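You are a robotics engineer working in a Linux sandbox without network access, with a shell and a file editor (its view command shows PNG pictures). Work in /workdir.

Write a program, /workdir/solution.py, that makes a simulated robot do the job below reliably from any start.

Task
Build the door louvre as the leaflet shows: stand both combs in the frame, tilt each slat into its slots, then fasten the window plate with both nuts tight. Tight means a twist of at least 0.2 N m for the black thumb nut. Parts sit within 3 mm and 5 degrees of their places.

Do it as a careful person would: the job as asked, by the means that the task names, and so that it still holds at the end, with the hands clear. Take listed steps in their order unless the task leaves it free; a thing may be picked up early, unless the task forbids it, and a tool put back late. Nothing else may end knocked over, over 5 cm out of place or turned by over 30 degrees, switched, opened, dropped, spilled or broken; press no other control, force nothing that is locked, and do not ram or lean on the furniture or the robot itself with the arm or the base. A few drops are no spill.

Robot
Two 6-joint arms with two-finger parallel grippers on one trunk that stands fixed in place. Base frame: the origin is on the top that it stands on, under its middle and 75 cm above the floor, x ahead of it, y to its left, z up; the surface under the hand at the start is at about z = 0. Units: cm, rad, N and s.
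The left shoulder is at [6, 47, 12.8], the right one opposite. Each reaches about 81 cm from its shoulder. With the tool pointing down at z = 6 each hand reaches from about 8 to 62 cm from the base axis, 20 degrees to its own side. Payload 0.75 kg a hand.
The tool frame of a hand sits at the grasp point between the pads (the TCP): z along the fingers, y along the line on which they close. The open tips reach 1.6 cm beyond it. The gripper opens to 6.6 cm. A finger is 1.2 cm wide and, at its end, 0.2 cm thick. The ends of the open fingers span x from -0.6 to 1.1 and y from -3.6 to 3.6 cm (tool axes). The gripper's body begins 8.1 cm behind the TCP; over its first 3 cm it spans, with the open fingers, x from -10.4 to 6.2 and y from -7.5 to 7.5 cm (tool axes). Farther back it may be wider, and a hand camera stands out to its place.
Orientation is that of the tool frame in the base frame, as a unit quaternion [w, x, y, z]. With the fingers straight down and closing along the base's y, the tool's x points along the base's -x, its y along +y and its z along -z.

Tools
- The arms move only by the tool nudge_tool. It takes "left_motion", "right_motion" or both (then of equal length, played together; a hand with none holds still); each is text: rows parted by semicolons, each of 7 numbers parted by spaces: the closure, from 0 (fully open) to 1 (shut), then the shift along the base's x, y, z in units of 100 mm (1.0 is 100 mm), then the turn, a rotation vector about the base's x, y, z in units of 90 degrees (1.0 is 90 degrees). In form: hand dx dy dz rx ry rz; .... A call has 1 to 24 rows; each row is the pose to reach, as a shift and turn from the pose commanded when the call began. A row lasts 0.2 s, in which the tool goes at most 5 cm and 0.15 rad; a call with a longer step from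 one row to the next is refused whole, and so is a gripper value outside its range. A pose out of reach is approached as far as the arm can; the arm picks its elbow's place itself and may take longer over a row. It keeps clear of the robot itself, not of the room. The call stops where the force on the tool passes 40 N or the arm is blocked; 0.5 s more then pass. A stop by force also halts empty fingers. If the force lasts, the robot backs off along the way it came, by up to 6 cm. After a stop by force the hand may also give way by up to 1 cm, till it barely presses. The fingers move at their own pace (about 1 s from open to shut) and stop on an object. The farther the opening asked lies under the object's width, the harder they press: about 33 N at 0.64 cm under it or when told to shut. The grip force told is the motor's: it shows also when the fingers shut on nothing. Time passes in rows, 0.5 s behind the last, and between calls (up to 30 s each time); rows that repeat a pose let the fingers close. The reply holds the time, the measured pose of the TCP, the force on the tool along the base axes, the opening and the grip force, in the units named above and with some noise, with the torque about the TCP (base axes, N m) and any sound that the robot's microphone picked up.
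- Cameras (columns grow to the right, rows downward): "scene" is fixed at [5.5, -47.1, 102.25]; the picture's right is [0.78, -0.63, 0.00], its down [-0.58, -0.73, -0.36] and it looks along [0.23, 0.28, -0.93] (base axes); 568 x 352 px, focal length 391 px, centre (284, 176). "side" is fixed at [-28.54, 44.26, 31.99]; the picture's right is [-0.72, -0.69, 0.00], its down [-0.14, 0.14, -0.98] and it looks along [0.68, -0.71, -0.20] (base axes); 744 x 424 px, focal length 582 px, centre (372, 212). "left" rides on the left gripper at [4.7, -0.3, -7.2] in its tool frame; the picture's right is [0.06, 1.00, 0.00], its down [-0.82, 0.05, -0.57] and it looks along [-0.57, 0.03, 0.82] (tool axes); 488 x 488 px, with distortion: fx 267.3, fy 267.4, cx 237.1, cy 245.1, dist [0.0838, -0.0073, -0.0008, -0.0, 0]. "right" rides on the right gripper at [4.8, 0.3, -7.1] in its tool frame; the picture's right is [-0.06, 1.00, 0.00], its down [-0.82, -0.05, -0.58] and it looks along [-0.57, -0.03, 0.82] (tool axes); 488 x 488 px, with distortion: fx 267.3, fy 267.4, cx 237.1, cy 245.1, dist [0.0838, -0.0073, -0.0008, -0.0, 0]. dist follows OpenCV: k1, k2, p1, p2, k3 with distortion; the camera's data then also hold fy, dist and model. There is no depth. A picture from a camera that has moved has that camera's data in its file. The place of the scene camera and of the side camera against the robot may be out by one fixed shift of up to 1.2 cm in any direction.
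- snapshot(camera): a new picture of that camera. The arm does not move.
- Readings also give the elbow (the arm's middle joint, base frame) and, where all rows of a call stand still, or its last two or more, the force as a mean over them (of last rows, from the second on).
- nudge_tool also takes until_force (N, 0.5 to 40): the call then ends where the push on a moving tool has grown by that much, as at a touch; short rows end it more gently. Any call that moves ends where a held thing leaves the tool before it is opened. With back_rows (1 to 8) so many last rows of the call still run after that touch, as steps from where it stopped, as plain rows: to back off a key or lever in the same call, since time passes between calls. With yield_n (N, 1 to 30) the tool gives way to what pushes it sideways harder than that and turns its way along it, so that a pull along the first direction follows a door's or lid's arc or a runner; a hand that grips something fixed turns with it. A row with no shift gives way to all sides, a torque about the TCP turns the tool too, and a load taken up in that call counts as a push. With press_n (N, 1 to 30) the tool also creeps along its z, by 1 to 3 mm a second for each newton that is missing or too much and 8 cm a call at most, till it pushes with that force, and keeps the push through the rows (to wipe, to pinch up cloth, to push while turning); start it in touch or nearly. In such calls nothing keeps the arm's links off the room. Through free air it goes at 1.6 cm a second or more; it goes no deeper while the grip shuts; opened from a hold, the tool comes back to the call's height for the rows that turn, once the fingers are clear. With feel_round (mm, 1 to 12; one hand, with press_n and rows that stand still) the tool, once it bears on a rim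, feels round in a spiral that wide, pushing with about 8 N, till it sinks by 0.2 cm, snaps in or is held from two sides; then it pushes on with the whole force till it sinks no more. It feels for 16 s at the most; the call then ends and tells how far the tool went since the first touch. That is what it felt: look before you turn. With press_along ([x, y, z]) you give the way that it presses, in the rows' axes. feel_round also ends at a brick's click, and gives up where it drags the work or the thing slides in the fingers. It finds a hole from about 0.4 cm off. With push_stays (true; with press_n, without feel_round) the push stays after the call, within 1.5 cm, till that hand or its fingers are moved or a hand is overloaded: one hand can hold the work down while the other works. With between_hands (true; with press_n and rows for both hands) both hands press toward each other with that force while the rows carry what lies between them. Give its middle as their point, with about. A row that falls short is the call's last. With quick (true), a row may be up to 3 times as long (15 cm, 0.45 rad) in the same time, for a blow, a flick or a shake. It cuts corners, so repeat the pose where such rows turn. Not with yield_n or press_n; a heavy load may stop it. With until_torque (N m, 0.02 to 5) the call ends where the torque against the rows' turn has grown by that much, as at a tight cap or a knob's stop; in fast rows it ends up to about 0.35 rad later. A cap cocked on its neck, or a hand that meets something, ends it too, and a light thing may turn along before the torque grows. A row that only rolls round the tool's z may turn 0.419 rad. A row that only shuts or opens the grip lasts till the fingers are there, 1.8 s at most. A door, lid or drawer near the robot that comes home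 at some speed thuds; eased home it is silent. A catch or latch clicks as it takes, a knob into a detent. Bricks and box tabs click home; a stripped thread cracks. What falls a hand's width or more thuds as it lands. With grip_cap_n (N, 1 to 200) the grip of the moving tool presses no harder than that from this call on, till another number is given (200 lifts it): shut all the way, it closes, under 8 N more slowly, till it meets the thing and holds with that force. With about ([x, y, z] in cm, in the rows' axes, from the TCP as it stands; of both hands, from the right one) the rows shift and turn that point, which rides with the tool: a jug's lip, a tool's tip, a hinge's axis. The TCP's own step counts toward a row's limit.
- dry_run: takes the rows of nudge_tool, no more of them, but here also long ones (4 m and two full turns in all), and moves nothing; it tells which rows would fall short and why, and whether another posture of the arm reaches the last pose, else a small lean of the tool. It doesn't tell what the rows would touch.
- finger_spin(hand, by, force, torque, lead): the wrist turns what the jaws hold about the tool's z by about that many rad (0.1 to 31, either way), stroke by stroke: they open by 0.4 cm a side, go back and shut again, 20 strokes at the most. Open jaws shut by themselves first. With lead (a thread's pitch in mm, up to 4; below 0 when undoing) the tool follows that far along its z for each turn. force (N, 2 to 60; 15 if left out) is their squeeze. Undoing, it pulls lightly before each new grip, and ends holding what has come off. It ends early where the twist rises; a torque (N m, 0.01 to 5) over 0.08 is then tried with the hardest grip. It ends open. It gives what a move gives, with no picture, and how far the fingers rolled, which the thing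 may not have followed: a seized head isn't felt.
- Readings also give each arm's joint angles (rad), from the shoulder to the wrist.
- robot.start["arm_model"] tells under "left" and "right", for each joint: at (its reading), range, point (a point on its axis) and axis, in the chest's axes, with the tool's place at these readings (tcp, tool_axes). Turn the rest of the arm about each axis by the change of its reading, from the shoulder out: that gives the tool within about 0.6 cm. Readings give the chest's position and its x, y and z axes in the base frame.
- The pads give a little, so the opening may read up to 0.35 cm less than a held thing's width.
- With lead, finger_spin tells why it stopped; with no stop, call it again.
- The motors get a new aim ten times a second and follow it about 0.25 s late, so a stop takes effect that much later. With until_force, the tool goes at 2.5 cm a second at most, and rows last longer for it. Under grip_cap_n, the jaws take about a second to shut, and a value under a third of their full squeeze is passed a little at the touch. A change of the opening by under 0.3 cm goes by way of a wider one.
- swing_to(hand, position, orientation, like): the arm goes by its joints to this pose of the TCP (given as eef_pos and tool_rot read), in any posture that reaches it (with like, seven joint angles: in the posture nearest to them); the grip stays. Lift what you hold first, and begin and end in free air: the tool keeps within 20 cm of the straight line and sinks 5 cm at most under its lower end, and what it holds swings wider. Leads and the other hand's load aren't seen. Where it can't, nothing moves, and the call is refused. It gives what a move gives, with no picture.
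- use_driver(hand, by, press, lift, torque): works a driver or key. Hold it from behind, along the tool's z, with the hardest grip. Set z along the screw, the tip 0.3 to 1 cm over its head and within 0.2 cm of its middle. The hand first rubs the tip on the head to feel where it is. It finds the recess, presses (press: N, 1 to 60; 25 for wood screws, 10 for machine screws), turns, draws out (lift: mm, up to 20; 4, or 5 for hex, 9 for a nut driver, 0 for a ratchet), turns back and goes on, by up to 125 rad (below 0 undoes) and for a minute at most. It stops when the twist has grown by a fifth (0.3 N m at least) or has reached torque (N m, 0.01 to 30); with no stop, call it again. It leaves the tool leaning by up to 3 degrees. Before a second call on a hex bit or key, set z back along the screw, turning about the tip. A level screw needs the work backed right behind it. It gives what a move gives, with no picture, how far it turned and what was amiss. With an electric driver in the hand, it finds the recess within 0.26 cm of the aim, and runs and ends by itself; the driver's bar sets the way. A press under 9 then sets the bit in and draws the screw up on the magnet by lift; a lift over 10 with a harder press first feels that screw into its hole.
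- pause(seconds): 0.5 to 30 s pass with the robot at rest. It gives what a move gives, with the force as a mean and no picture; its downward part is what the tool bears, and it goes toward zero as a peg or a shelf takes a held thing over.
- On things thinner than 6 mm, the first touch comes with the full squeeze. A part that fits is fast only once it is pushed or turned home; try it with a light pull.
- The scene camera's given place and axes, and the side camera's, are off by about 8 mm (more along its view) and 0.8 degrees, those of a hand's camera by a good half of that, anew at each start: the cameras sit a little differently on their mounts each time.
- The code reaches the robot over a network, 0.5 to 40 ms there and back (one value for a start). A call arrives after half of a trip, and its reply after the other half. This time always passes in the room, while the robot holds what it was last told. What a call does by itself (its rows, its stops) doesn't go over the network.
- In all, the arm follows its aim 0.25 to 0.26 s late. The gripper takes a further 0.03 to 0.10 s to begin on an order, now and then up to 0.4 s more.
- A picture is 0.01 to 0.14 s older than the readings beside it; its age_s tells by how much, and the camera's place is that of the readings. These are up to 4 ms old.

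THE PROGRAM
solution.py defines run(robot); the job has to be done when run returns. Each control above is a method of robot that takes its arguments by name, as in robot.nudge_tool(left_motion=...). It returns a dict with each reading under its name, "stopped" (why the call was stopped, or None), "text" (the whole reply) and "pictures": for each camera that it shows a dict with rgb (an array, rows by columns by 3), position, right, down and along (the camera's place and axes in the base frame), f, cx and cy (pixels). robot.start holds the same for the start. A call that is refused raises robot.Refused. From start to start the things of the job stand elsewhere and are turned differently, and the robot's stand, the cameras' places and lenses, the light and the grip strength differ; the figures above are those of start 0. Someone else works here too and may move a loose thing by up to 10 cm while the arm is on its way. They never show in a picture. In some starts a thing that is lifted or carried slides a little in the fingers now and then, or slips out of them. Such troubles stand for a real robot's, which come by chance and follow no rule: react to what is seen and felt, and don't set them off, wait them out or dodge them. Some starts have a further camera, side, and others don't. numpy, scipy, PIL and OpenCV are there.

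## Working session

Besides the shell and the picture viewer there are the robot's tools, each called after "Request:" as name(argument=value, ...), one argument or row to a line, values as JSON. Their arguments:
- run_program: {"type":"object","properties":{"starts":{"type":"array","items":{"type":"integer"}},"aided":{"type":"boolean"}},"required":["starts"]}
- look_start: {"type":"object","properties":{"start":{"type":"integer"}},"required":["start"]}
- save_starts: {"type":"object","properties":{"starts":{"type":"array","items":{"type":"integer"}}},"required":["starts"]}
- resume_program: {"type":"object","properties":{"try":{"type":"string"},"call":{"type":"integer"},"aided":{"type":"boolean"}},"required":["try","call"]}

Start 0 reads:
clock: 0.0
left_eef_pos: [34.59, 6.75, 23.31]
left_tool_rot: [-0.007, 0.004, 1.0, 0.01]
left_force: [0.0, 0.6, 0.3]
left_ft_torque: [-0.01, 0.0, -0.02]
left_gripper_width: 6.6
left_grasp_force: 0.1
left_joint angles: [0.953, 0.562, 0.0, 0.731, 0.002, 1.874, 0.946]
left_elbow: [18.19, 29.91, 35.0]
right_eef_pos: [34.05, -24.24, 26.45]
right_tool_rot: [-0.006, -0.002, 1.0, -0.006]
right_force: [-0.2, 0.0, -0.4]
right_ft_torque: [-0.01, 0.01, -0.02]
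right_gripper_width: 6.6
right_grasp_force: 0.0
right_joint angles: [0.682, 0.024, 0.0, 1.421, -0.002, 1.714, 0.677]
right_elbow: [11.21, -42.8, 42.6]
chest position: [-0.0, 0.0, 12.8]
chest axes: [[1.0, -0.0002, 0.0], [0.0002, 1.0, 0.0], [0.0, 0.0, 1.0]]
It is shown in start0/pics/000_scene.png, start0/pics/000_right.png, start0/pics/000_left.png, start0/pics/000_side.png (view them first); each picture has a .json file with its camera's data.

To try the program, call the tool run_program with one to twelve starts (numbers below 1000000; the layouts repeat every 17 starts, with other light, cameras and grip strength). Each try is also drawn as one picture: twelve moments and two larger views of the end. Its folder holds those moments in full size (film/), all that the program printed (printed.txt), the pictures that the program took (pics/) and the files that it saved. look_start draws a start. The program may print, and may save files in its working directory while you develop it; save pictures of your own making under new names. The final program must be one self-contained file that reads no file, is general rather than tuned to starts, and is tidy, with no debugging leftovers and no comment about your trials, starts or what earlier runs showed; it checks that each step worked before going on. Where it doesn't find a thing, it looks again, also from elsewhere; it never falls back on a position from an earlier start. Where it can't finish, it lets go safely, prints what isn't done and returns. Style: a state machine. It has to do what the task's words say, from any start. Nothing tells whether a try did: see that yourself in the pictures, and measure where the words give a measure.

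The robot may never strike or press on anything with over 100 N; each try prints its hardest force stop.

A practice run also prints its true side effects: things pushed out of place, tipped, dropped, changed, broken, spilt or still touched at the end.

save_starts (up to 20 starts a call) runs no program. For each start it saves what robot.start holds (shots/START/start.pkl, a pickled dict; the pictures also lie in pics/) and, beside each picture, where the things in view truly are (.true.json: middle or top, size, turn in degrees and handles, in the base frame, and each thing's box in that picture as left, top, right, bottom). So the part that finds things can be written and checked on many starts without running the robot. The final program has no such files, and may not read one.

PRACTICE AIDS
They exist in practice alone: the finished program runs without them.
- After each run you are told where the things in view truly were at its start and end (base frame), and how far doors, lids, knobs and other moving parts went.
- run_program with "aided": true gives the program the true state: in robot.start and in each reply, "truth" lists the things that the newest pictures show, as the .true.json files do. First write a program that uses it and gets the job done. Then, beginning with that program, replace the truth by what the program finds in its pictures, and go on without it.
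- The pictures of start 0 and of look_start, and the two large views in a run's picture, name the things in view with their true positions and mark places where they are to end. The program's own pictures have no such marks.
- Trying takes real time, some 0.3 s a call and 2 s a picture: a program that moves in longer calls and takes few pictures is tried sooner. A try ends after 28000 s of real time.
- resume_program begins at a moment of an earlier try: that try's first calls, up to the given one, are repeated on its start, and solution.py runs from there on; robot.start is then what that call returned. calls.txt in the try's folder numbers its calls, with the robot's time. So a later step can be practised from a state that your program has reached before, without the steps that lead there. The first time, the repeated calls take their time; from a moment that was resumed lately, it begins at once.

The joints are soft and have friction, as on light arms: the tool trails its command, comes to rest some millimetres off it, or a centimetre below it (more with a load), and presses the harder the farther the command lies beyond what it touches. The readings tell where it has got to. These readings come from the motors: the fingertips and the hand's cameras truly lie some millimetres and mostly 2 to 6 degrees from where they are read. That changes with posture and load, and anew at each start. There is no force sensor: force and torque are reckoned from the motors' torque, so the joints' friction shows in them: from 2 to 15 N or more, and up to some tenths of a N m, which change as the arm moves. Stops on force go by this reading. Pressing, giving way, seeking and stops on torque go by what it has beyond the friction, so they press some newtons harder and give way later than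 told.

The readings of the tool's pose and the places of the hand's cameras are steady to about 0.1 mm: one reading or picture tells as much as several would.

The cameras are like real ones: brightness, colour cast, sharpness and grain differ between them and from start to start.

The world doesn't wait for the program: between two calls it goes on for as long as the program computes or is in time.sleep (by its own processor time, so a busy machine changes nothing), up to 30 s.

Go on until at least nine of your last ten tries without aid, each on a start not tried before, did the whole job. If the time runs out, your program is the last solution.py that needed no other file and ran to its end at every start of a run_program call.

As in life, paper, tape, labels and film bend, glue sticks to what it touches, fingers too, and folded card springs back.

```bash
cd /workdir; ls -laR . | head -50; for f in start0/pics/*.json; do echo $f; cat $f; echo; done; nproc; free -g; python3 -c "import cv2, scipy, numpy; print(cv2.__version__, scipy.__version__, numpy.__version__)"; pip list 2>/dev/null
```

```text
.:
total 16
drwxr-xr-x  4 agent agent 4096 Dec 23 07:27 .
drwxr-xr-x 22 root  root  4096 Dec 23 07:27 ..
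drwxr-xr-x  2 agent agent 4096 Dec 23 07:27 pics
drwxr-xr-x  3 agent agent 4096 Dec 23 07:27 start0

./pics:
total 8
drwxr-xr-x 2 agent agent 4096 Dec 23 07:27 .
drwxr-xr-x 4 agent agent 4096 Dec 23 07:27 ..

./start0:
total 12
drwxr-xr-x 3 agent agent 4096 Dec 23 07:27 .
drwxr-xr-x 4 agent agent 4096 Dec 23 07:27 ..
drwxr-xr-x 2 agent agent 4096 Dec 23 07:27 pics

./start0/pics:
total 1508
drwxr-xr-x 2 agent agent   4096 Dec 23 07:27 .
drwxr-xr-x 3 agent agent   4096 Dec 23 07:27 ..
-rw-r--r-- 1 agent agent    271 Jan  1  1970 000_left.json
-rw-r--r-- 1 agent agent 294999 Jan  1  1970 000_left.png
-rw-r--r-- 1 agent agent    275 Jan  1  1970 000_right.json
-rw-r--r-- 1 agent agent 314903 Jan  1  1970 000_right.png
-rw-r--r-- 1 agent agent    193 Jan  1  1970 000_scene.json
-rw-r--r-- 1 agent agent 375277 Jan  1  1970 000_scene.png
-rw-r--r-- 1 agent agent    196 Jan  1  1970 000_side.json
-rw-r--r-- 1 agent agent 528000 Jan  1  1970 000_side.png
start0/pics/000_left.json
{"position": [29.96, 6.37, 30.44], "right": [-0.0533, 0.9984, 0.0198], "down": [0.8253, 0.0329, 0.5638], "along": [0.5622, 0.0464, -0.8258], "f": 267.3, "cx": 237.1, "cy": 245.1, "fy": 267.4, "dist": [0.0838, -0.0073, -0.0008, -0.0, 0], "model": "radial", "age_s": 0.029}
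start0/pics/000_right.json
{"position": [29.44, -23.89, 33.57], "right": [0.0546, 0.9985, -0.0122], "down": [0.8235, -0.0381, 0.5661], "along": [0.5647, -0.0409, -0.8243], "f": 267.3, "cx": 237.1, "cy": 245.1, "fy": 267.4, "dist": [0.0838, -0.0073, -0.0008, -0.0, 0], "model": "radial", "age_s": 0.023}
start0/pics/000_scene.json
{"position": [5.5, -47.1, 102.25], "right": [0.7803, -0.6255, 0.0], "down": [-0.5831, -0.7273, -0.362], "along": [0.2264, 0.2824, -0.9322], "f": 390.9, "cx": 284.0, "cy": 176.0, "age_s": 0.064}
start0/pics/000_side.json
{"position": [-28.54, 44.26, 31.99], "right": [-0.7236, -0.6902, 0.0], "down": [-0.1355, 0.142, -0.9805], "along": [0.6768, -0.7096, -0.1963], "f": 582.5, "cx": 372.0, "cy": 212.0, "age_s": 0.087}
2
               total        used        free      shared  buff/cache   available
Mem:               3           0           3           0           0           3
Swap:              0           0           0
4.12.0 1.16.1 2.3.5
```

View /workdir/start0/pics/000_scene.png

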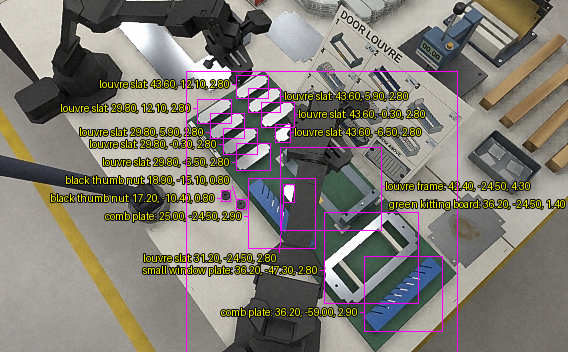

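View /workdir/start0/pics/000_right.png

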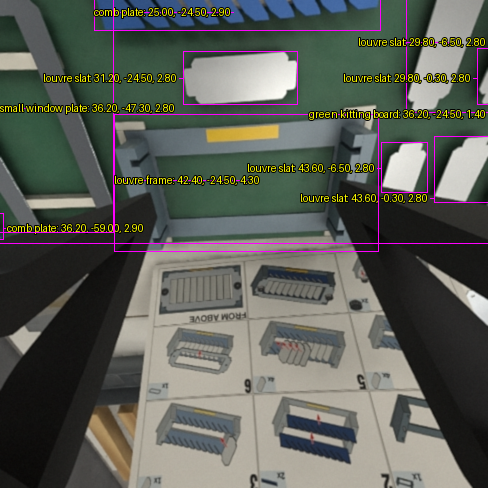

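View /workdir/start0/pics/000_left.png

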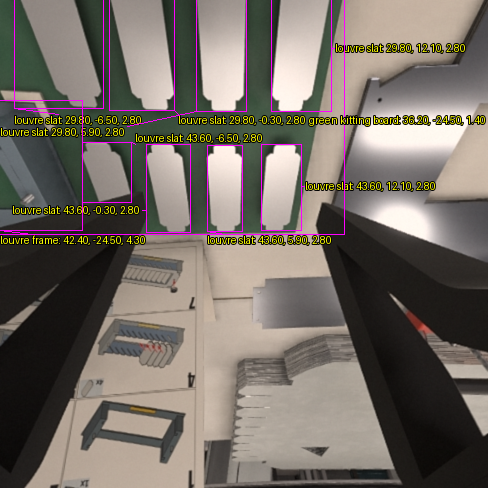

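View /workdir/start0/pics/000_side.png

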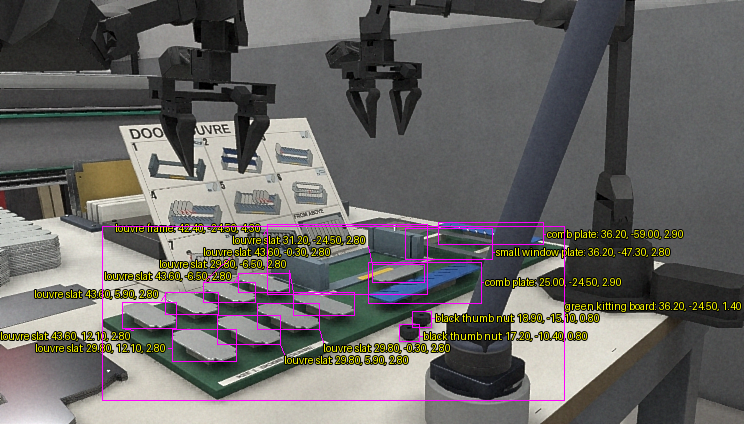

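Request:
save_starts(
  starts=[0,1,2,3,4,5,6,7,8,9,10,11,12,13,14,15,16],
)

```text
shots/0: start.pkl, pics/000_scene.true.json, pics/000_right.true.json, pics/000_left.true.json, pics/000_side.true.json
shots/1: start.pkl, pics/000_scene.true.json, pics/000_right.true.json, pics/000_left.true.json, pics/000_side.true.json
shots/2: start.pkl, pics/000_scene.true.json, pics/000_right.true.json, pics/000_left.true.json, pics/000_side.true.json
shots/3: start.pkl, pics/000_scene.true.json, pics/000_right.true.json, pics/000_left.true.json, pics/000_side.true.json
shots/4: start.pkl, pics/000_scene.true.json, pics/000_right.true.json, pics/000_left.true.json, pics/000_side.true.json
shots/5: start.pkl, pics/000_scene.true.json, pics/000_right.true.json, pics/000_left.true.json, pics/000_side.true.json
shots/6: start.pkl, pics/000_scene.true.json, pics/000_right.true.json, pics/000_left.true.json, pics/000_side.true.json
shots/7: start.pkl, pics/000_scene.true.json, pics/000_right.true.json, pics/000_left.true.json, pics/000_side.true.json
shots/8: start.pkl, pics/000_scene.true.json, pics/000_right.true.json, pics/000_left.true.json, pics/000_side.true.json
shots/9: start.pkl, pics/000_scene.true.json, pics/000_right.true.json, pics/000_left.true.json, pics/000_side.true.json
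shots/10: start.pkl, pics/000_scene.true.json, pics/000_right.true.json, pics/000_left.true.json, pics/000_side.true.json
shots/11: start.pkl, pics/000_scene.true.json, pics/000_right.true.json, pics/000_left.true.json, pics/000_side.true.json
shots/12: start.pkl, pics/000_scene.true.json, pics/000_right.true.json, pics/000_left.true.json, pics/000_side.true.json
shots/13: start.pkl, pics/000_scene.true.json, pics/000_right.true.json, pics/000_left.true.json, pics/000_side.true.json
shots/14: start.pkl, pics/000_scene.true.json, pics/000_right.true.json, pics/000_left.true.json, pics/000_side.true.json
shots/15: start.pkl, pics/000_scene.true.json, pics/000_right.true.json, pics/000_left.true.json, pics/000_side.true.json
shots/16: start.pkl, pics/000_scene.true.json, pics/000_right.true.json, pics/000_left.true.json, pics/000_side.true.json
```

```bash
cd /workdir; ls shots/0 shots/0/pics; cat shots/0/pics/000_scene.true.json; python3 -c "
import pickle
d=pickle.load(open('shots/0/start.pkl','rb'))
for k,v in d.items():
    if k=='pictures':
        for c,p in v.items(): print(c,{a:(b if a!='rgb' else b.shape) for a,b in p.items()})
    else: print(k,':',v)
"
```

```text
shots/0:
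pics
start.pkl

shots/0/pics:
000_left.json
000_left.png
000_left.true.json
000_right.json
000_right.png
000_right.true.json
000_scene.json
000_scene.png
000_scene.true.json
000_side.json
000_side.png
000_side.true.json
{"time_s": 0.0, "things": [{"name": "comb plate", "centre": [25.0, -24.5, 2.9], "size": [23.1, 4.4, 0.3], "yaw": -90.0, "tilt": 0, "foot_top_z": [2.7, 3.0], "box": [248, 178, 315, 248]}, {"name": "comb plate", "centre": [36.2, -59.0, 2.9], "size": [23.1, 4.4, 0.3], "yaw": 0.0, "tilt": 0, "foot_top_z": [2.7, 3.0], "box": [364, 256, 442, 331]}, {"name": "louvre slat", "centre": [43.6, -6.5, 2.8], "size": [3.6, 10.7, 0.2], "yaw": -90.0, "tilt": 0, "foot_top_z": [2.7, 2.9], "box": [275, 124, 290, 142]}, {"name": "louvre slat", "centre": [29.8, -6.5, 2.8], "size": [3.6, 10.7, 0.2], "yaw": -90.0, "tilt": 0, "foot_top_z": [2.7, 2.9], "box": [236, 143, 270, 170]}, {"name": "louvre slat", "centre": [43.6, -0.3, 2.8], "size": [3.6, 10.7, 0.2], "yaw": -90.0, "tilt": 0, "foot_top_z": [2.7, 2.9], "box": [261, 102, 294, 127]}, {"name": "louvre slat", "centre": [29.8, -0.3, 2.8], "size": [3.6, 10.7, 0.2], "yaw": -90.0, "tilt": 0, "foot_top_z": [2.7, 2.9], "box": [223, 128, 257, 154]}, {"name": "louvre slat", "centre": [43.6, 5.9, 2.8], "size": [3.6, 10.7, 0.2], "yaw": -90.0, "tilt": 0, "foot_top_z": [2.7, 2.9], "box": [248, 88, 280, 112]}, {"name": "louvre slat", "centre": [29.8, 5.9, 2.8], "size": [3.6, 10.7, 0.2], "yaw": -90.0, "tilt": 0, "foot_top_z": [2.7, 2.9], "box": [210, 113, 244, 138]}, {"name": "louvre slat", "centre": [43.6, 12.1, 2.8], "size": [3.6, 10.7, 0.2], "yaw": -90.0, "tilt": 0, "foot_top_z": [2.7, 2.9], "box": [236, 75, 268, 98]}, {"name": "louvre slat", "centre": [29.8, 12.1, 2.8], "size": [3.6, 10.7, 0.2], "yaw": -90.0, "tilt": 0, "foot_top_z": [2.7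, 2.9], "box": [197, 99, 231, 123]}, {"name": "louvre slat", "centre": [31.2, -24.5, 2.8], "size": [3.6, 10.7, 0.2], "yaw": 0.0, "tilt": 0, "foot_top_z": [2.7, 2.9], "box": [283, 184, 294, 202]}, {"name": "small window plate", "centre": [36.2, -47.3, 2.8], "size": [26.2, 12.4, 0.2], "yaw": 0.0, "tilt": 0, "foot_top_z": [2.7, 2.9], "box": [324, 212, 418, 303]}, {"name": "black thumb nut", "centre": [17.2, -10.4, 0.8], "size": [2.6, 2.6, 1.5], "yaw": 161.0, "tilt": 0, "foot_top_z": [0.0, 1.5], "box": [221, 190, 230, 201]}, {"name": "black thumb nut", "centre": [18.9, -15.1, 0.8], "size": [2.6, 2.6, 1.5], "yaw": -77.0, "tilt": 0, "foot_top_z": [0.0, 1.5], "box": [236, 199, 246, 209]}, {"name": "louvre frame", "centre": [42.4, -24.5, 4.3], "size": [26.2, 14.0, 6.1], "yaw": -90.0, "tilt": 0, "foot_top_z": [1.2, 7.3], "box": [280, 147, 381, 230]}, {"name": "green kitting board", "centre": [36.2, -24.5, 1.4], "size": [80.0, 29.0, 2.7], "yaw": -90.0, "tilt": 0, "foot_top_z": [0.0, 2.7], "box": [186, 71, 457, 352]}]}stopped : None
text : clock: 0.0
left_eef_pos: [34.59, 6.75, 23.31]
left_tool_rot: [-0.007, 0.004, 1.0, 0.01]
left_force: [0.0, 0.6, 0.3]
left_ft_torque: [-0.01, 0.0, -0.02]
left_gripper_width: 6.6
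left_grasp_force: 0.1
left_joint angles: [0.953, 0.562, 0.0, 0.731, 0.002, 1.874, 0.946]
left_elbow: [18.19, 29.91, 35.0]
right_eef_pos: [34.05, -24.24, 26.45]
right_tool_rot: [-0.006, -0.002, 1.0, -0.006]
right_force: [-0.2, 0.0, -0.4]
right_ft_torque: [-0.01, 0.01, -0.02]
right_gripper_width: 6.6
right_grasp_force: 0.0
right_joint angles: [0.682, 0.024, 0.0, 1.421, -0.002, 1.714, 0.677]
right_elbow: [11.21, -42.8, 42.6]
chest position: [-0.0, 0.0, 12.8]
chest axes: [[1.0, -0.0002, 0.0], [0.0002, 1.0, 0.0], [0.0, 0.0, 1.0]]
clock : 0.0
left_eef_pos : [34.59, 6.75, 23.31]
left_tool_rot : [-0.007, 0.004, 1.0, 0.01]
left_force : [0.0, 0.6, 0.3]
left_ft_torque : [-0.01, 0.0, -0.02]
left_gripper_width : 6.6
left_grasp_force : 0.1
left_joint angles : [0.953, 0.562, 0.0, 0.731, 0.002, 1.874, 0.946]
left_elbow : [18.19, 29.91, 35.0]
right_eef_pos : [34.05, -24.24, 26.45]
right_tool_rot : [-0.006, -0.002, 1.0, -0.006]
right_force : [-0.2, 0.0, -0.4]
right_ft_torque : [-0.01, 0.01, -0.02]
right_gripper_width : 6.6
right_grasp_force : 0.0
right_joint angles : [0.682, 0.024, 0.0, 1.421, -0.002, 1.714, 0.677]
right_elbow : [11.21, -42.8, 42.6]
chest position : [-0.0, 0.0, 12.8]
chest axes : [[1.0, -0.0002, 0.0], [0.0002, 1.0, 0.0], [0.0, 0.0, 1.0]]
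scene {'position': array([  5.5 , -47.1 , 102.25]), 'right': array([ 0.7803, -0.6255,  0.    ]), 'down': array([-0.5831, -0.7273, -0.362 ]), 'along': array([ 0.2264,  0.2824, -0.9322]), 'f': 390.9, 'cx': 284.0, 'cy': 176.0, 'age_s': 0.064, 'rgb': (352, 568, 3)}
right {'position': array([ 29.44, -23.89,  33.57]), 'right': array([ 0.0546,  0.9985, -0.0122]), 'down': array([ 0.8235, -0.0381,  0.5661]), 'along': array([ 0.5647, -0.0409, -0.8243]), 'f': 267.3, 'cx': 237.1, 'cy': 245.1, 'fy': 267.4, 'dist': array([ 0.0838, -0.0073, -0.0008, -0.    ,  0.    ]), 'model': 'radial', 'age_s': 0.023, 'rgb': (488, 488, 3)}
left {'position': array([29.96,  6.37, 30.44]), 'right': array([-0.0533,  0.9984,  0.0198]), 'down': array([0.8253, 0.0329, 0.5638]), 'along': array([ 0.5622,  0.0464, -0.8258]), 'f': 267.3, 'cx': 237.1, 'cy': 245.1, 'fy': 267.4, 'dist': array([ 0.0838, -0.0073, -0.0008, -0.    ,  0.    ]), 'model': 'radial', 'age_s': 0.029, 'rgb': (488, 488, 3)}
side {'position': array([-28.54,  44.26,  31.99]), 'right': array([-0.7236, -0.6902,  0.    ]), 'down': array([-0.1355,  0.142 , -0.9805]), 'along': array([ 0.6768, -0.7096, -0.1963]), 'f': 582.5, 'cx': 372.0, 'cy': 212.0, 'age_s': 0.087, 'rgb': (424, 744, 3)}
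arm_model : {'left': {'at': [0.9526, 0.5613, 0.0, 0.73042, 0.00157, 1.87448, 0.94527], 'range': [[-3.05433, 3.05433], [-1.81514, 1.22173], [0.0, 0.0], [0.03491, 3.10669], [-3.05433, 3.05433], [-1.8326, 2.19911], [-3.05433, 3.05433]], 'point': [[6.0, 47.0, -4.8], [6.0, 47.0, 0.0], [6.0, 47.0, 0.0], [18.18, 29.88, 22.23], [29.32, 14.21, 27.74], [34.89, 6.38, 30.5], [34.73, 6.58, 20.02]], 'axis': [[0.0, 0.0, -1.0], [0.8149, 0.5796, 0.0], [0.0, 0.0, 0.0], [0.8149, 0.5796, 0.0], [-0.5571, 0.7834, -0.2755], [0.8152, 0.5792, -0.0015], [0.0155, -0.0192, 0.9997]], 'slides': [False, False, False, False, False, False, False], 'tcp': [34.59, 6.76, 10.53], 'tool_axes': [[-0.9999, 0.0069, 0.0148], [0.0072, 0.9998, 0.0191], [-0.0147, 0.0192, -0.9997]]}, 'right': {'at': [0.68277, 0.02496, 0.0, 1.42017, -0.00105, 1.71339, 0.67771], 'range': [[-3.05433, 3.05433], [-1.81514, 1.22173], [0.0, 0.0], [0.03491, 3.10669], [-3.05433, 3.05433], [-1.8326, 2.19911], [-3.05433, 3.05433]], 'point': [[6.0, -47.0, -4.8], [6.0, -47.0, 0.0], [6.0, -47.0, 0.0], [11.2, -42.77, 29.85], [26.59, -30.25, 32.36], [34.29, -23.99, 33.61], [34.16, -24.11, 23.14]], 'axis': [[0.0, 0.0, 1.0], [-0.631, 0.7758, 0.0], [0.0, 0.0, 0.0], [-0.631, 0.7758, 0.0], [0.7696, 0.626, 0.1255], [-0.6309, 0.7759, -0.001], [-0.0124, -0.0113, -0.9999]], 'slides': [False, False, False, False, False, False, False], 'tcp': [34.05, -24.22, 13.64], 'tool_axes': [[-0.9999, -0.0041, 0.0116], [-0.0042, 0.9999, -0.0113], [-0.0116, -0.0113, -0.9999]]}}
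```

```bash
cd /workdir; python3 -c "
import pickle,json
for s in range(17):
    d=pickle.load(open(f'shots/{s}/start.pkl','rb'))
    t=json.load(open(f'shots/{s}/pics/000_scene.true.json'))
    print('== ',s, list(d['pictures']), d['left_eef_pos'], d['right_eef_pos'], d['chest position'], d['arm_model']['left']['point'][1], d['arm_model']['right']['point'][1])
    for c,p in d['pictures'].items(): print('   ',c,p['rgb'].shape,p['position'],p['f'],p.get('dist'),p.get('model'))
    for th in t['things']: 
        print('      ',th['name'],th['centre'],th['size'],th['yaw'],th['tilt'],th['foot_top_z'])
" > overview.txt; head -130 overview.txt
```

```text
==  0 ['scene', 'right', 'left', 'side'] [34.59, 6.75, 23.31] [34.05, -24.24, 26.45] [-0.0, 0.0, 12.8] [6.0, 47.0, 0.0] [6.0, -47.0, 0.0]
    scene (352, 568, 3) [  5.5  -47.1  102.25] 390.9 None None
    right (488, 488, 3) [ 29.44 -23.89  33.57] 267.3 [ 0.0838 -0.0073 -0.0008 -0.      0.    ] radial
    left (488, 488, 3) [29.96  6.37 30.44] 267.3 [ 0.0838 -0.0073 -0.0008 -0.      0.    ] radial
    side (424, 744, 3) [-28.54  44.26  31.99] 582.5 None None
       comb plate [25.0, -24.5, 2.9] [23.1, 4.4, 0.3] -90.0 0 [2.7, 3.0]
       comb plate [36.2, -59.0, 2.9] [23.1, 4.4, 0.3] 0.0 0 [2.7, 3.0]
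       louvre slat [43.6, -6.5, 2.8] [3.6, 10.7, 0.2] -90.0 0 [2.7, 2.9]
       louvre slat [29.8, -6.5, 2.8] [3.6, 10.7, 0.2] -90.0 0 [2.7, 2.9]
       louvre slat [43.6, -0.3, 2.8] [3.6, 10.7, 0.2] -90.0 0 [2.7, 2.9]
       louvre slat [29.8, -0.3, 2.8] [3.6, 10.7, 0.2] -90.0 0 [2.7, 2.9]
       louvre slat [43.6, 5.9, 2.8] [3.6, 10.7, 0.2] -90.0 0 [2.7, 2.9]
       louvre slat [29.8, 5.9, 2.8] [3.6, 10.7, 0.2] -90.0 0 [2.7, 2.9]
       louvre slat [43.6, 12.1, 2.8] [3.6, 10.7, 0.2] -90.0 0 [2.7, 2.9]
       louvre slat [29.8, 12.1, 2.8] [3.6, 10.7, 0.2] -90.0 0 [2.7, 2.9]
       louvre slat [31.2, -24.5, 2.8] [3.6, 10.7, 0.2] 0.0 0 [2.7, 2.9]
       small window plate [36.2, -47.3, 2.8] [26.2, 12.4, 0.2] 0.0 0 [2.7, 2.9]
       black thumb nut [17.2, -10.4, 0.8] [2.6, 2.6, 1.5] 161.0 0 [0.0, 1.5]
       black thumb nut [18.9, -15.1, 0.8] [2.6, 2.6, 1.5] -77.0 0 [0.0, 1.5]
       louvre frame [42.4, -24.5, 4.3] [26.2, 14.0, 6.1] -90.0 0 [1.2, 7.3]
       green kitting board [36.2, -24.5, 1.4] [80.0, 29.0, 2.7] -90.0 0 [0.0, 2.7]
==  1 ['scene', 'right', 'left', 'side'] [35.1, 4.15, 23.36] [33.13, -25.41, 23.57] [0.01, 0.01, 12.81] [6.0, 47.0, 0.0] [6.0, -47.0, 0.0]
    scene (352, 568, 3) [ 19.07 -23.15 107.86] 434.2 None None
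    right (488, 488, 3) [ 28.54 -25.12  30.75] 267.3 [ 0.0838 -0.0073 -0.0008 -0.      0.    ] radial
    left (488, 488, 3) [30.43  3.77 30.45] 267.3 [ 0.0838 -0.0073 -0.0008 -0.      0.    ] radial
    side (424, 744, 3) [-18.92  48.07  44.32] 575.3 None None
       comb plate [25.0, -24.5, 2.9] [23.1, 4.4, 0.3] -90.0 0 [2.7, 3.0]
       comb plate [36.2, -59.0, 2.9] [23.1, 4.4, 0.3] 0.0 0 [2.7, 3.0]
       louvre slat [43.6, -6.5, 2.8] [3.6, 10.7, 0.2] -90.0 0 [2.7, 2.9]
       louvre slat [29.8, -6.5, 2.8] [3.6, 10.7, 0.2] -90.0 0 [2.7, 2.9]
       louvre slat [43.6, -0.3, 2.8] [3.6, 10.7, 0.2] -90.0 0 [2.7, 2.9]
       louvre slat [29.8, -0.3, 2.8] [3.6, 10.7, 0.2] -90.0 0 [2.7, 2.9]
       louvre slat [43.6, 5.9, 2.8] [3.6, 10.7, 0.2] -90.0 0 [2.7, 2.9]
       louvre slat [29.8, 5.9, 2.8] [3.6, 10.7, 0.2] -90.0 0 [2.7, 2.9]
       louvre slat [43.6, 12.1, 2.8] [3.6, 10.7, 0.2] -90.0 0 [2.7, 2.9]
       louvre slat [29.8, 12.1, 2.8] [3.6, 10.7, 0.2] -90.0 0 [2.7, 2.9]
       louvre slat [31.2, -24.5, 2.8] [3.6, 10.7, 0.2] 0.0 0 [2.7, 2.9]
       small window plate [36.2, -47.3, 2.8] [26.2, 12.4, 0.2] 0.0 0 [2.7, 2.9]
       black thumb nut [20.4, -0.9, 1.0] [2.6, 2.6, 1.5] 56.0 22 [-0.4, 2.3]
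       black thumb nut [15.3, -24.5, 0.8] [2.6, 2.6, 1.5] -23.0 0 [0.0, 1.5]
       louvre frame [42.4, -24.5, 4.3] [26.2, 14.0, 6.1] -90.0 0 [1.2, 7.3]
       green kitting board [36.2, -24.5, 1.4] [80.0, 29.0, 2.7] -90.0 0 [0.0, 2.7]
==  2 ['scene', 'right', 'left', 'side'] [39.53, 47.12, 23.11] [35.93, -34.96, 23.66] [0.01, 0.01, 12.81] [6.0, 47.0, 0.0] [6.0, -47.0, 0.0]
    scene (352, 568, 3) [  5.98  13.5  118.21] 465.9 None None
    right (488, 488, 3) [ 31.34 -34.64  30.79] 267.3 [ 0.0838 -0.0073 -0.0008 -0.      0.    ] radial
    left (488, 488, 3) [34.91 46.84 30.22] 267.3 [ 0.0838 -0.0073 -0.0008 -0.      0.    ] radial
    side (424, 744, 3) [   3.05 -100.99   54.56] 582.5 None None
       comb plate [25.0, -24.5, 2.9] [23.1, 4.4, 0.3] -90.0 0 [2.7, 3.0]
       comb plate [36.2, -59.0, 2.9] [23.1, 4.4, 0.3] 0.0 0 [2.7, 3.0]
       louvre slat [43.6, -6.5, 2.8] [3.6, 10.7, 0.2] -90.0 0 [2.7, 2.9]
       louvre slat [29.8, -6.5, 2.8] [3.6, 10.7, 0.2] -90.0 0 [2.7, 2.9]
       louvre slat [43.6, -0.3, 2.8] [3.6, 10.7, 0.2] -90.0 0 [2.7, 2.9]
       louvre slat [29.8, -0.3, 2.8] [3.6, 10.7, 0.2] -90.0 0 [2.7, 2.9]
       louvre slat [43.6, 5.9, 2.8] [3.6, 10.7, 0.2] -90.0 0 [2.7, 2.9]
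       louvre slat [29.8, 5.9, 2.8] [3.6, 10.7, 0.2] -90.0 0 [2.7, 2.9]
       louvre slat [43.6, 12.1, 2.8] [3.6, 10.7, 0.2] -90.0 0 [2.7, 2.9]
       louvre slat [29.8, 12.1, 2.8] [3.6, 10.7, 0.2] -90.0 0 [2.7, 2.9]
       louvre slat [31.2, -24.5, 2.8] [3.6, 10.7, 0.2] 0.0 0 [2.7, 2.9]
       small window plate [36.2, -47.3, 2.8] [26.2, 12.4, 0.2] 0.0 0 [2.7, 2.9]
       black thumb nut [20.2, -42.9, 0.8] [2.6, 2.6, 1.5] -169.0 0 [0.0, 1.5]
       black thumb nut [18.0, -18.0, 0.8] [2.6, 2.6, 1.5] -65.0 0 [0.0, 1.5]
       steel window plate [41.0, 53.0, 0.9] [33.0, 66.4, 0.1] 0.0 0 [0.8, 1.0]
       steel window plate [41.0, 53.0, 0.8] [33.0, 66.4, 0.1] 0.0 0 [0.7, 0.8]
==  3 ['scene', 'right', 'left', 'side'] [34.56, 6.98, 23.4] [34.36, -23.81, 23.62] [-0.01, -0.0, 12.78] [6.0, 47.0, 0.0] [6.0, -47.0, 0.0]
    scene (352, 568, 3) [ 10.44 -32.43 106.24] 451.8 None None
    right (488, 488, 3) [ 29.66 -23.41  30.73] 267.3 [ 0.0838 -0.0073 -0.0008 -0.      0.    ] radial
    left (488, 488, 3) [29.9   6.58 30.46] 267.3 [ 0.0838 -0.0073 -0.0008 -0.      0.    ] radial
    side (424, 744, 3) [-33.86  37.34  40.74] 582.5 None None
       comb plate [25.0, -24.5, 2.9] [23.1, 4.4, 0.3] -90.0 0 [2.7, 3.0]
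       comb plate [36.2, -59.0, 2.9] [23.1, 4.4, 0.3] 0.0 0 [2.7, 3.0]
       louvre slat [43.6, -6.5, 2.8] [3.6, 10.7, 0.2] -90.0 0 [2.7, 2.9]
       louvre slat [29.8, -6.5, 2.8] [3.6, 10.7, 0.2] -90.0 0 [2.7, 2.9]
       louvre slat [43.6, -0.3, 2.8] [3.6, 10.7, 0.2] -90.0 0 [2.7, 2.9]
       louvre slat [29.8, -0.3, 2.8] [3.6, 10.7, 0.2] -90.0 0 [2.7, 2.9]
       louvre slat [43.6, 5.9, 2.8] [3.6, 10.7, 0.2] -90.0 0 [2.7, 2.9]
       louvre slat [29.8, 5.9, 2.8] [3.6, 10.7, 0.2] -90.0 0 [2.7, 2.9]
       louvre slat [43.6, 12.1, 2.8] [3.6, 10.7, 0.2] -90.0 0 [2.7, 2.9]
       louvre slat [29.8, 12.1, 2.8] [3.6, 10.7, 0.2] -90.0 0 [2.7, 2.9]
       louvre slat [31.2, -24.5, 2.8] [3.6, 10.7, 0.2] 0.0 0 [2.7, 2.9]
       small window plate [36.2, -47.3, 2.8] [26.2, 12.4, 0.2] 0.0 0 [2.7, 2.9]
       black thumb nut [16.8, -16.3, 0.8] [2.6, 2.6, 1.5] -49.0 0 [0.0, 1.5]
       black thumb nut [30.3, -14.7, 2.0] [2.6, 2.6, 1.5] 68.0 0 [1.2, 2.7]
       louvre frame [42.4, -24.5, 4.3] [26.2, 14.0, 6.1] -90.0 0 [1.2, 7.3]
       green kitting board [36.2, -24.5, 1.4] [80.0, 29.0, 2.7] -90.0 0 [0.0, 2.7]
==  4 ['scene', 'right', 'left', 'side'] [33.8, 10.05, 25.5] [35.62, -26.32, 23.65] [0.01, -0.0, 12.8] [6.0, 47.0, 0.0] [6.0, -47.0, 0.0]
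    scene (352, 568, 3) [  4.22 -34.86 104.72] 432.8 None None
    right (488, 488, 3) [ 30.94 -25.92  30.78] 267.3 [ 0.0838 -0.0073 -0.0008 -0.      0.    ] radial
    left (488, 488, 3) [29.14  9.66 32.6 ] 267.3 [ 0.0838 -0.0073 -0.0008 -0.      0.    ] radial
    side (424, 744, 3) [-37.14  78.88  46.77] 582.5 None None
       comb plate [25.0, -24.5, 2.9] [23.1, 4.4, 0.3] -90.0 0 [2.7, 3.0]
       comb plate [36.2, -59.0, 2.9] [23.1, 4.4, 0.3] 0.0 0 [2.7, 3.0]
       louvre slat [43.6, -6.5, 2.8] [3.6, 10.7, 0.2] -90.0 0 [2.7, 2.9]
       louvre slat [29.8, -6.5, 2.8] [3.6, 10.7, 0.2] -90.0 0 [2.7, 2.9]
       louvre slat [43.6, -0.3, 2.8] [3.6, 10.7, 0.2] -90.0 0 [2.7, 2.9]
       louvre slat [29.8, -0.3, 2.8] [3.6, 10.7, 0.2] -90.0 0 [2.7, 2.9]
       louvre slat [43.6, 5.9, 2.8] [3.6, 10.7, 0.2] -90.0 0 [2.7, 2.9]
       louvre slat [29.8, 5.9, 2.8] [3.6, 10.7, 0.2] -90.0 0 [2.7, 2.9]
       louvre slat [43.6, 12.1, 2.8] [3.6, 10.7, 0.2] -90.0 0 [2.7, 2.9]
       louvre slat [29.8, 12.1, 2.8] [3.6, 10.7, 0.2] -90.0 0 [2.7, 2.9]
       louvre slat [31.2, -24.5, 2.8] [3.6, 10.7, 0.2] 0.0 0 [2.7, 2.9]
       small window plate [36.2, -47.3, 2.8] [26.2, 12.4, 0.2] 0.0 0 [2.7, 2.9]
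       black thumb nut [20.3, 0.1, 0.8] [2.6, 2.6, 1.5] -83.0 0 [0.0, 1.5]
       black thumb nut [31.9, -15.1, 2.0] [2.6, 2.6, 1.5] 167.0 0 [1.2, 2.7]
       louvre frame [42.4, -24.5, 4.3] [26.2, 14.0, 6.1] -90.0 0 [1.2, 7.3]
       green kitting board [36.2, -24.5, 1.4] [80.0, 29.0, 2.7] -90.0 0 [0.0, 2.7]
==  5 ['scene', 'right', 'left', 'side'] [28.66, 2.32, 23.34] [28.8, -30.38, 31.01] [0.03, 0.0, 12.81] [6.0, 47.0, 0.0] [6.0, -47.0, 0.0]
    scene (352, 568, 3) [  9.58 -38.91 105.07] 383.3 None None
    right (488, 488, 3) [ 24.1  -30.02  38.14] 267.3 [ 0.0838 -0.0073 -0.0008 -0.      0.    ] radial
    left (488, 488, 3) [24.01  1.92 30.41] 267.3 [ 0.0838 -0.0073 -0.0008 -0.      0.    ] radial
    side (424, 744, 3) [-17.83  47.15  48.27] 551.0 None None
       comb plate [25.0, -24.5, 2.9] [23.1, 4.4, 0.3] -90.0 0 [2.7, 3.0]
       comb plate [36.2, -59.0, 2.9] [23.1, 4.4, 0.3] 0.0 0 [2.7, 3.0]
       louvre slat [43.6, -6.5, 2.8] [3.6, 10.7, 0.2] -90.0 0 [2.7, 2.9]
       louvre slat [29.8, -6.5, 2.8] [3.6, 10.7, 0.2] -90.0 0 [2.7, 2.9]
       louvre slat [43.6, -0.3, 2.8] [3.6, 10.7, 0.2] -90.0 0 [2.7, 2.9]
       louvre slat [29.8, -0.3, 2.8] [3.6, 10.7, 0.2] -90.0 0 [2.7, 2.9]
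       louvre slat [43.6, 5.9, 2.8] [3.6, 10.7, 0.2] -90.0 0 [2.7, 2.9]
       louvre slat [29.8, 5.9, 2.8] [3.6, 10.7, 0.2] -90.0 0 [2.7, 2.9]
       louvre slat [43.6, 12.1, 2.8] [3.6, 10.7, 0.2] -90.0 0 [2.7, 2.9]
       louvre slat [29.8, 12.1, 2.8] [3.6, 10.7, 0.2] -90.0 0 [2.7, 2.9]
       louvre slat [31.2, -24.5, 2.8] [3.6, 10.7, 0.2] 0.0 0 [2.7, 2.9]
       small window plate [36.2, -47.3, 2.8] [26.2, 12.4, 0.2] 0.0 0 [2.7, 2.9]
       black thumb nut [17.0, -23.6, 0.8] [2.6, 2.6, 1.5] -37.0 0 [0.0, 1.5]
       black thumb nut [16.9, -34.7, 0.8] [2.6, 2.6, 1.5] 91.0 0 [0.0, 1.5]
       louvre frame [42.4, -24.5, 4.3] [26.2, 14.0, 6.1] -90.0 0 [1.2, 7.3]
       green kitting board [36.2, -24.5, 1.4] [80.0, 29.0, 2.7] -90.0 0 [0.0, 2.7]
==  6 ['scene', 'right', 'left', 'side'] [28.8, 0.42, 23.46] [28.38, -21.22, 28.97] [-0.0, -0.0, 12.81] [6.0, 47.0, 0.0] [6.0, -47.0, 0.0]
    scene (352, 568, 3) [ -9.88 -36.86 137.39] 483.6 None None
    right (488, 488, 3) [ 23.69 -20.9   36.07] 267.3 [ 0.0838 -0.0073 -0.0008 -0.      0.    ] radial
    left (488, 488, 3) [24.09  0.05 30.48] 267.3 [ 0.0838 -0.0073 -0.0008 -0.      0.    ] radial
```

```bash
cd /workdir; mkdir -p v; python3 -c "
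import pickle,json,cv2,numpy as np
ims=[]
for s in range(17):
    d=pickle.load(open(f'shots/{s}/start.pkl','rb'))
    im=d['pictures']['scene']['rgb'][:,:,::-1].copy()
    im=cv2.resize(im,(568,int(568*im.shape[0]/im.shape[1])))
    c=np.zeros((430,568,3),np.uint8); c[:im.shape[0]]=im[:430]
    cv2.putText(c,str(s),(5,25),0,1,(0,0,255),2)
    ims.append(c)
ims.append(ims[0]*0)
cv2.imwrite('v/a.png',np.vstack([np.hstack(ims[i*3:i*3+3]) for i in range(3)]))
cv2.imwrite('v/b.png',np.vstack([np.hstack(ims[i*3:i*3+3]) for i in range(3,6)]))
"
```

```text
(no output)
```

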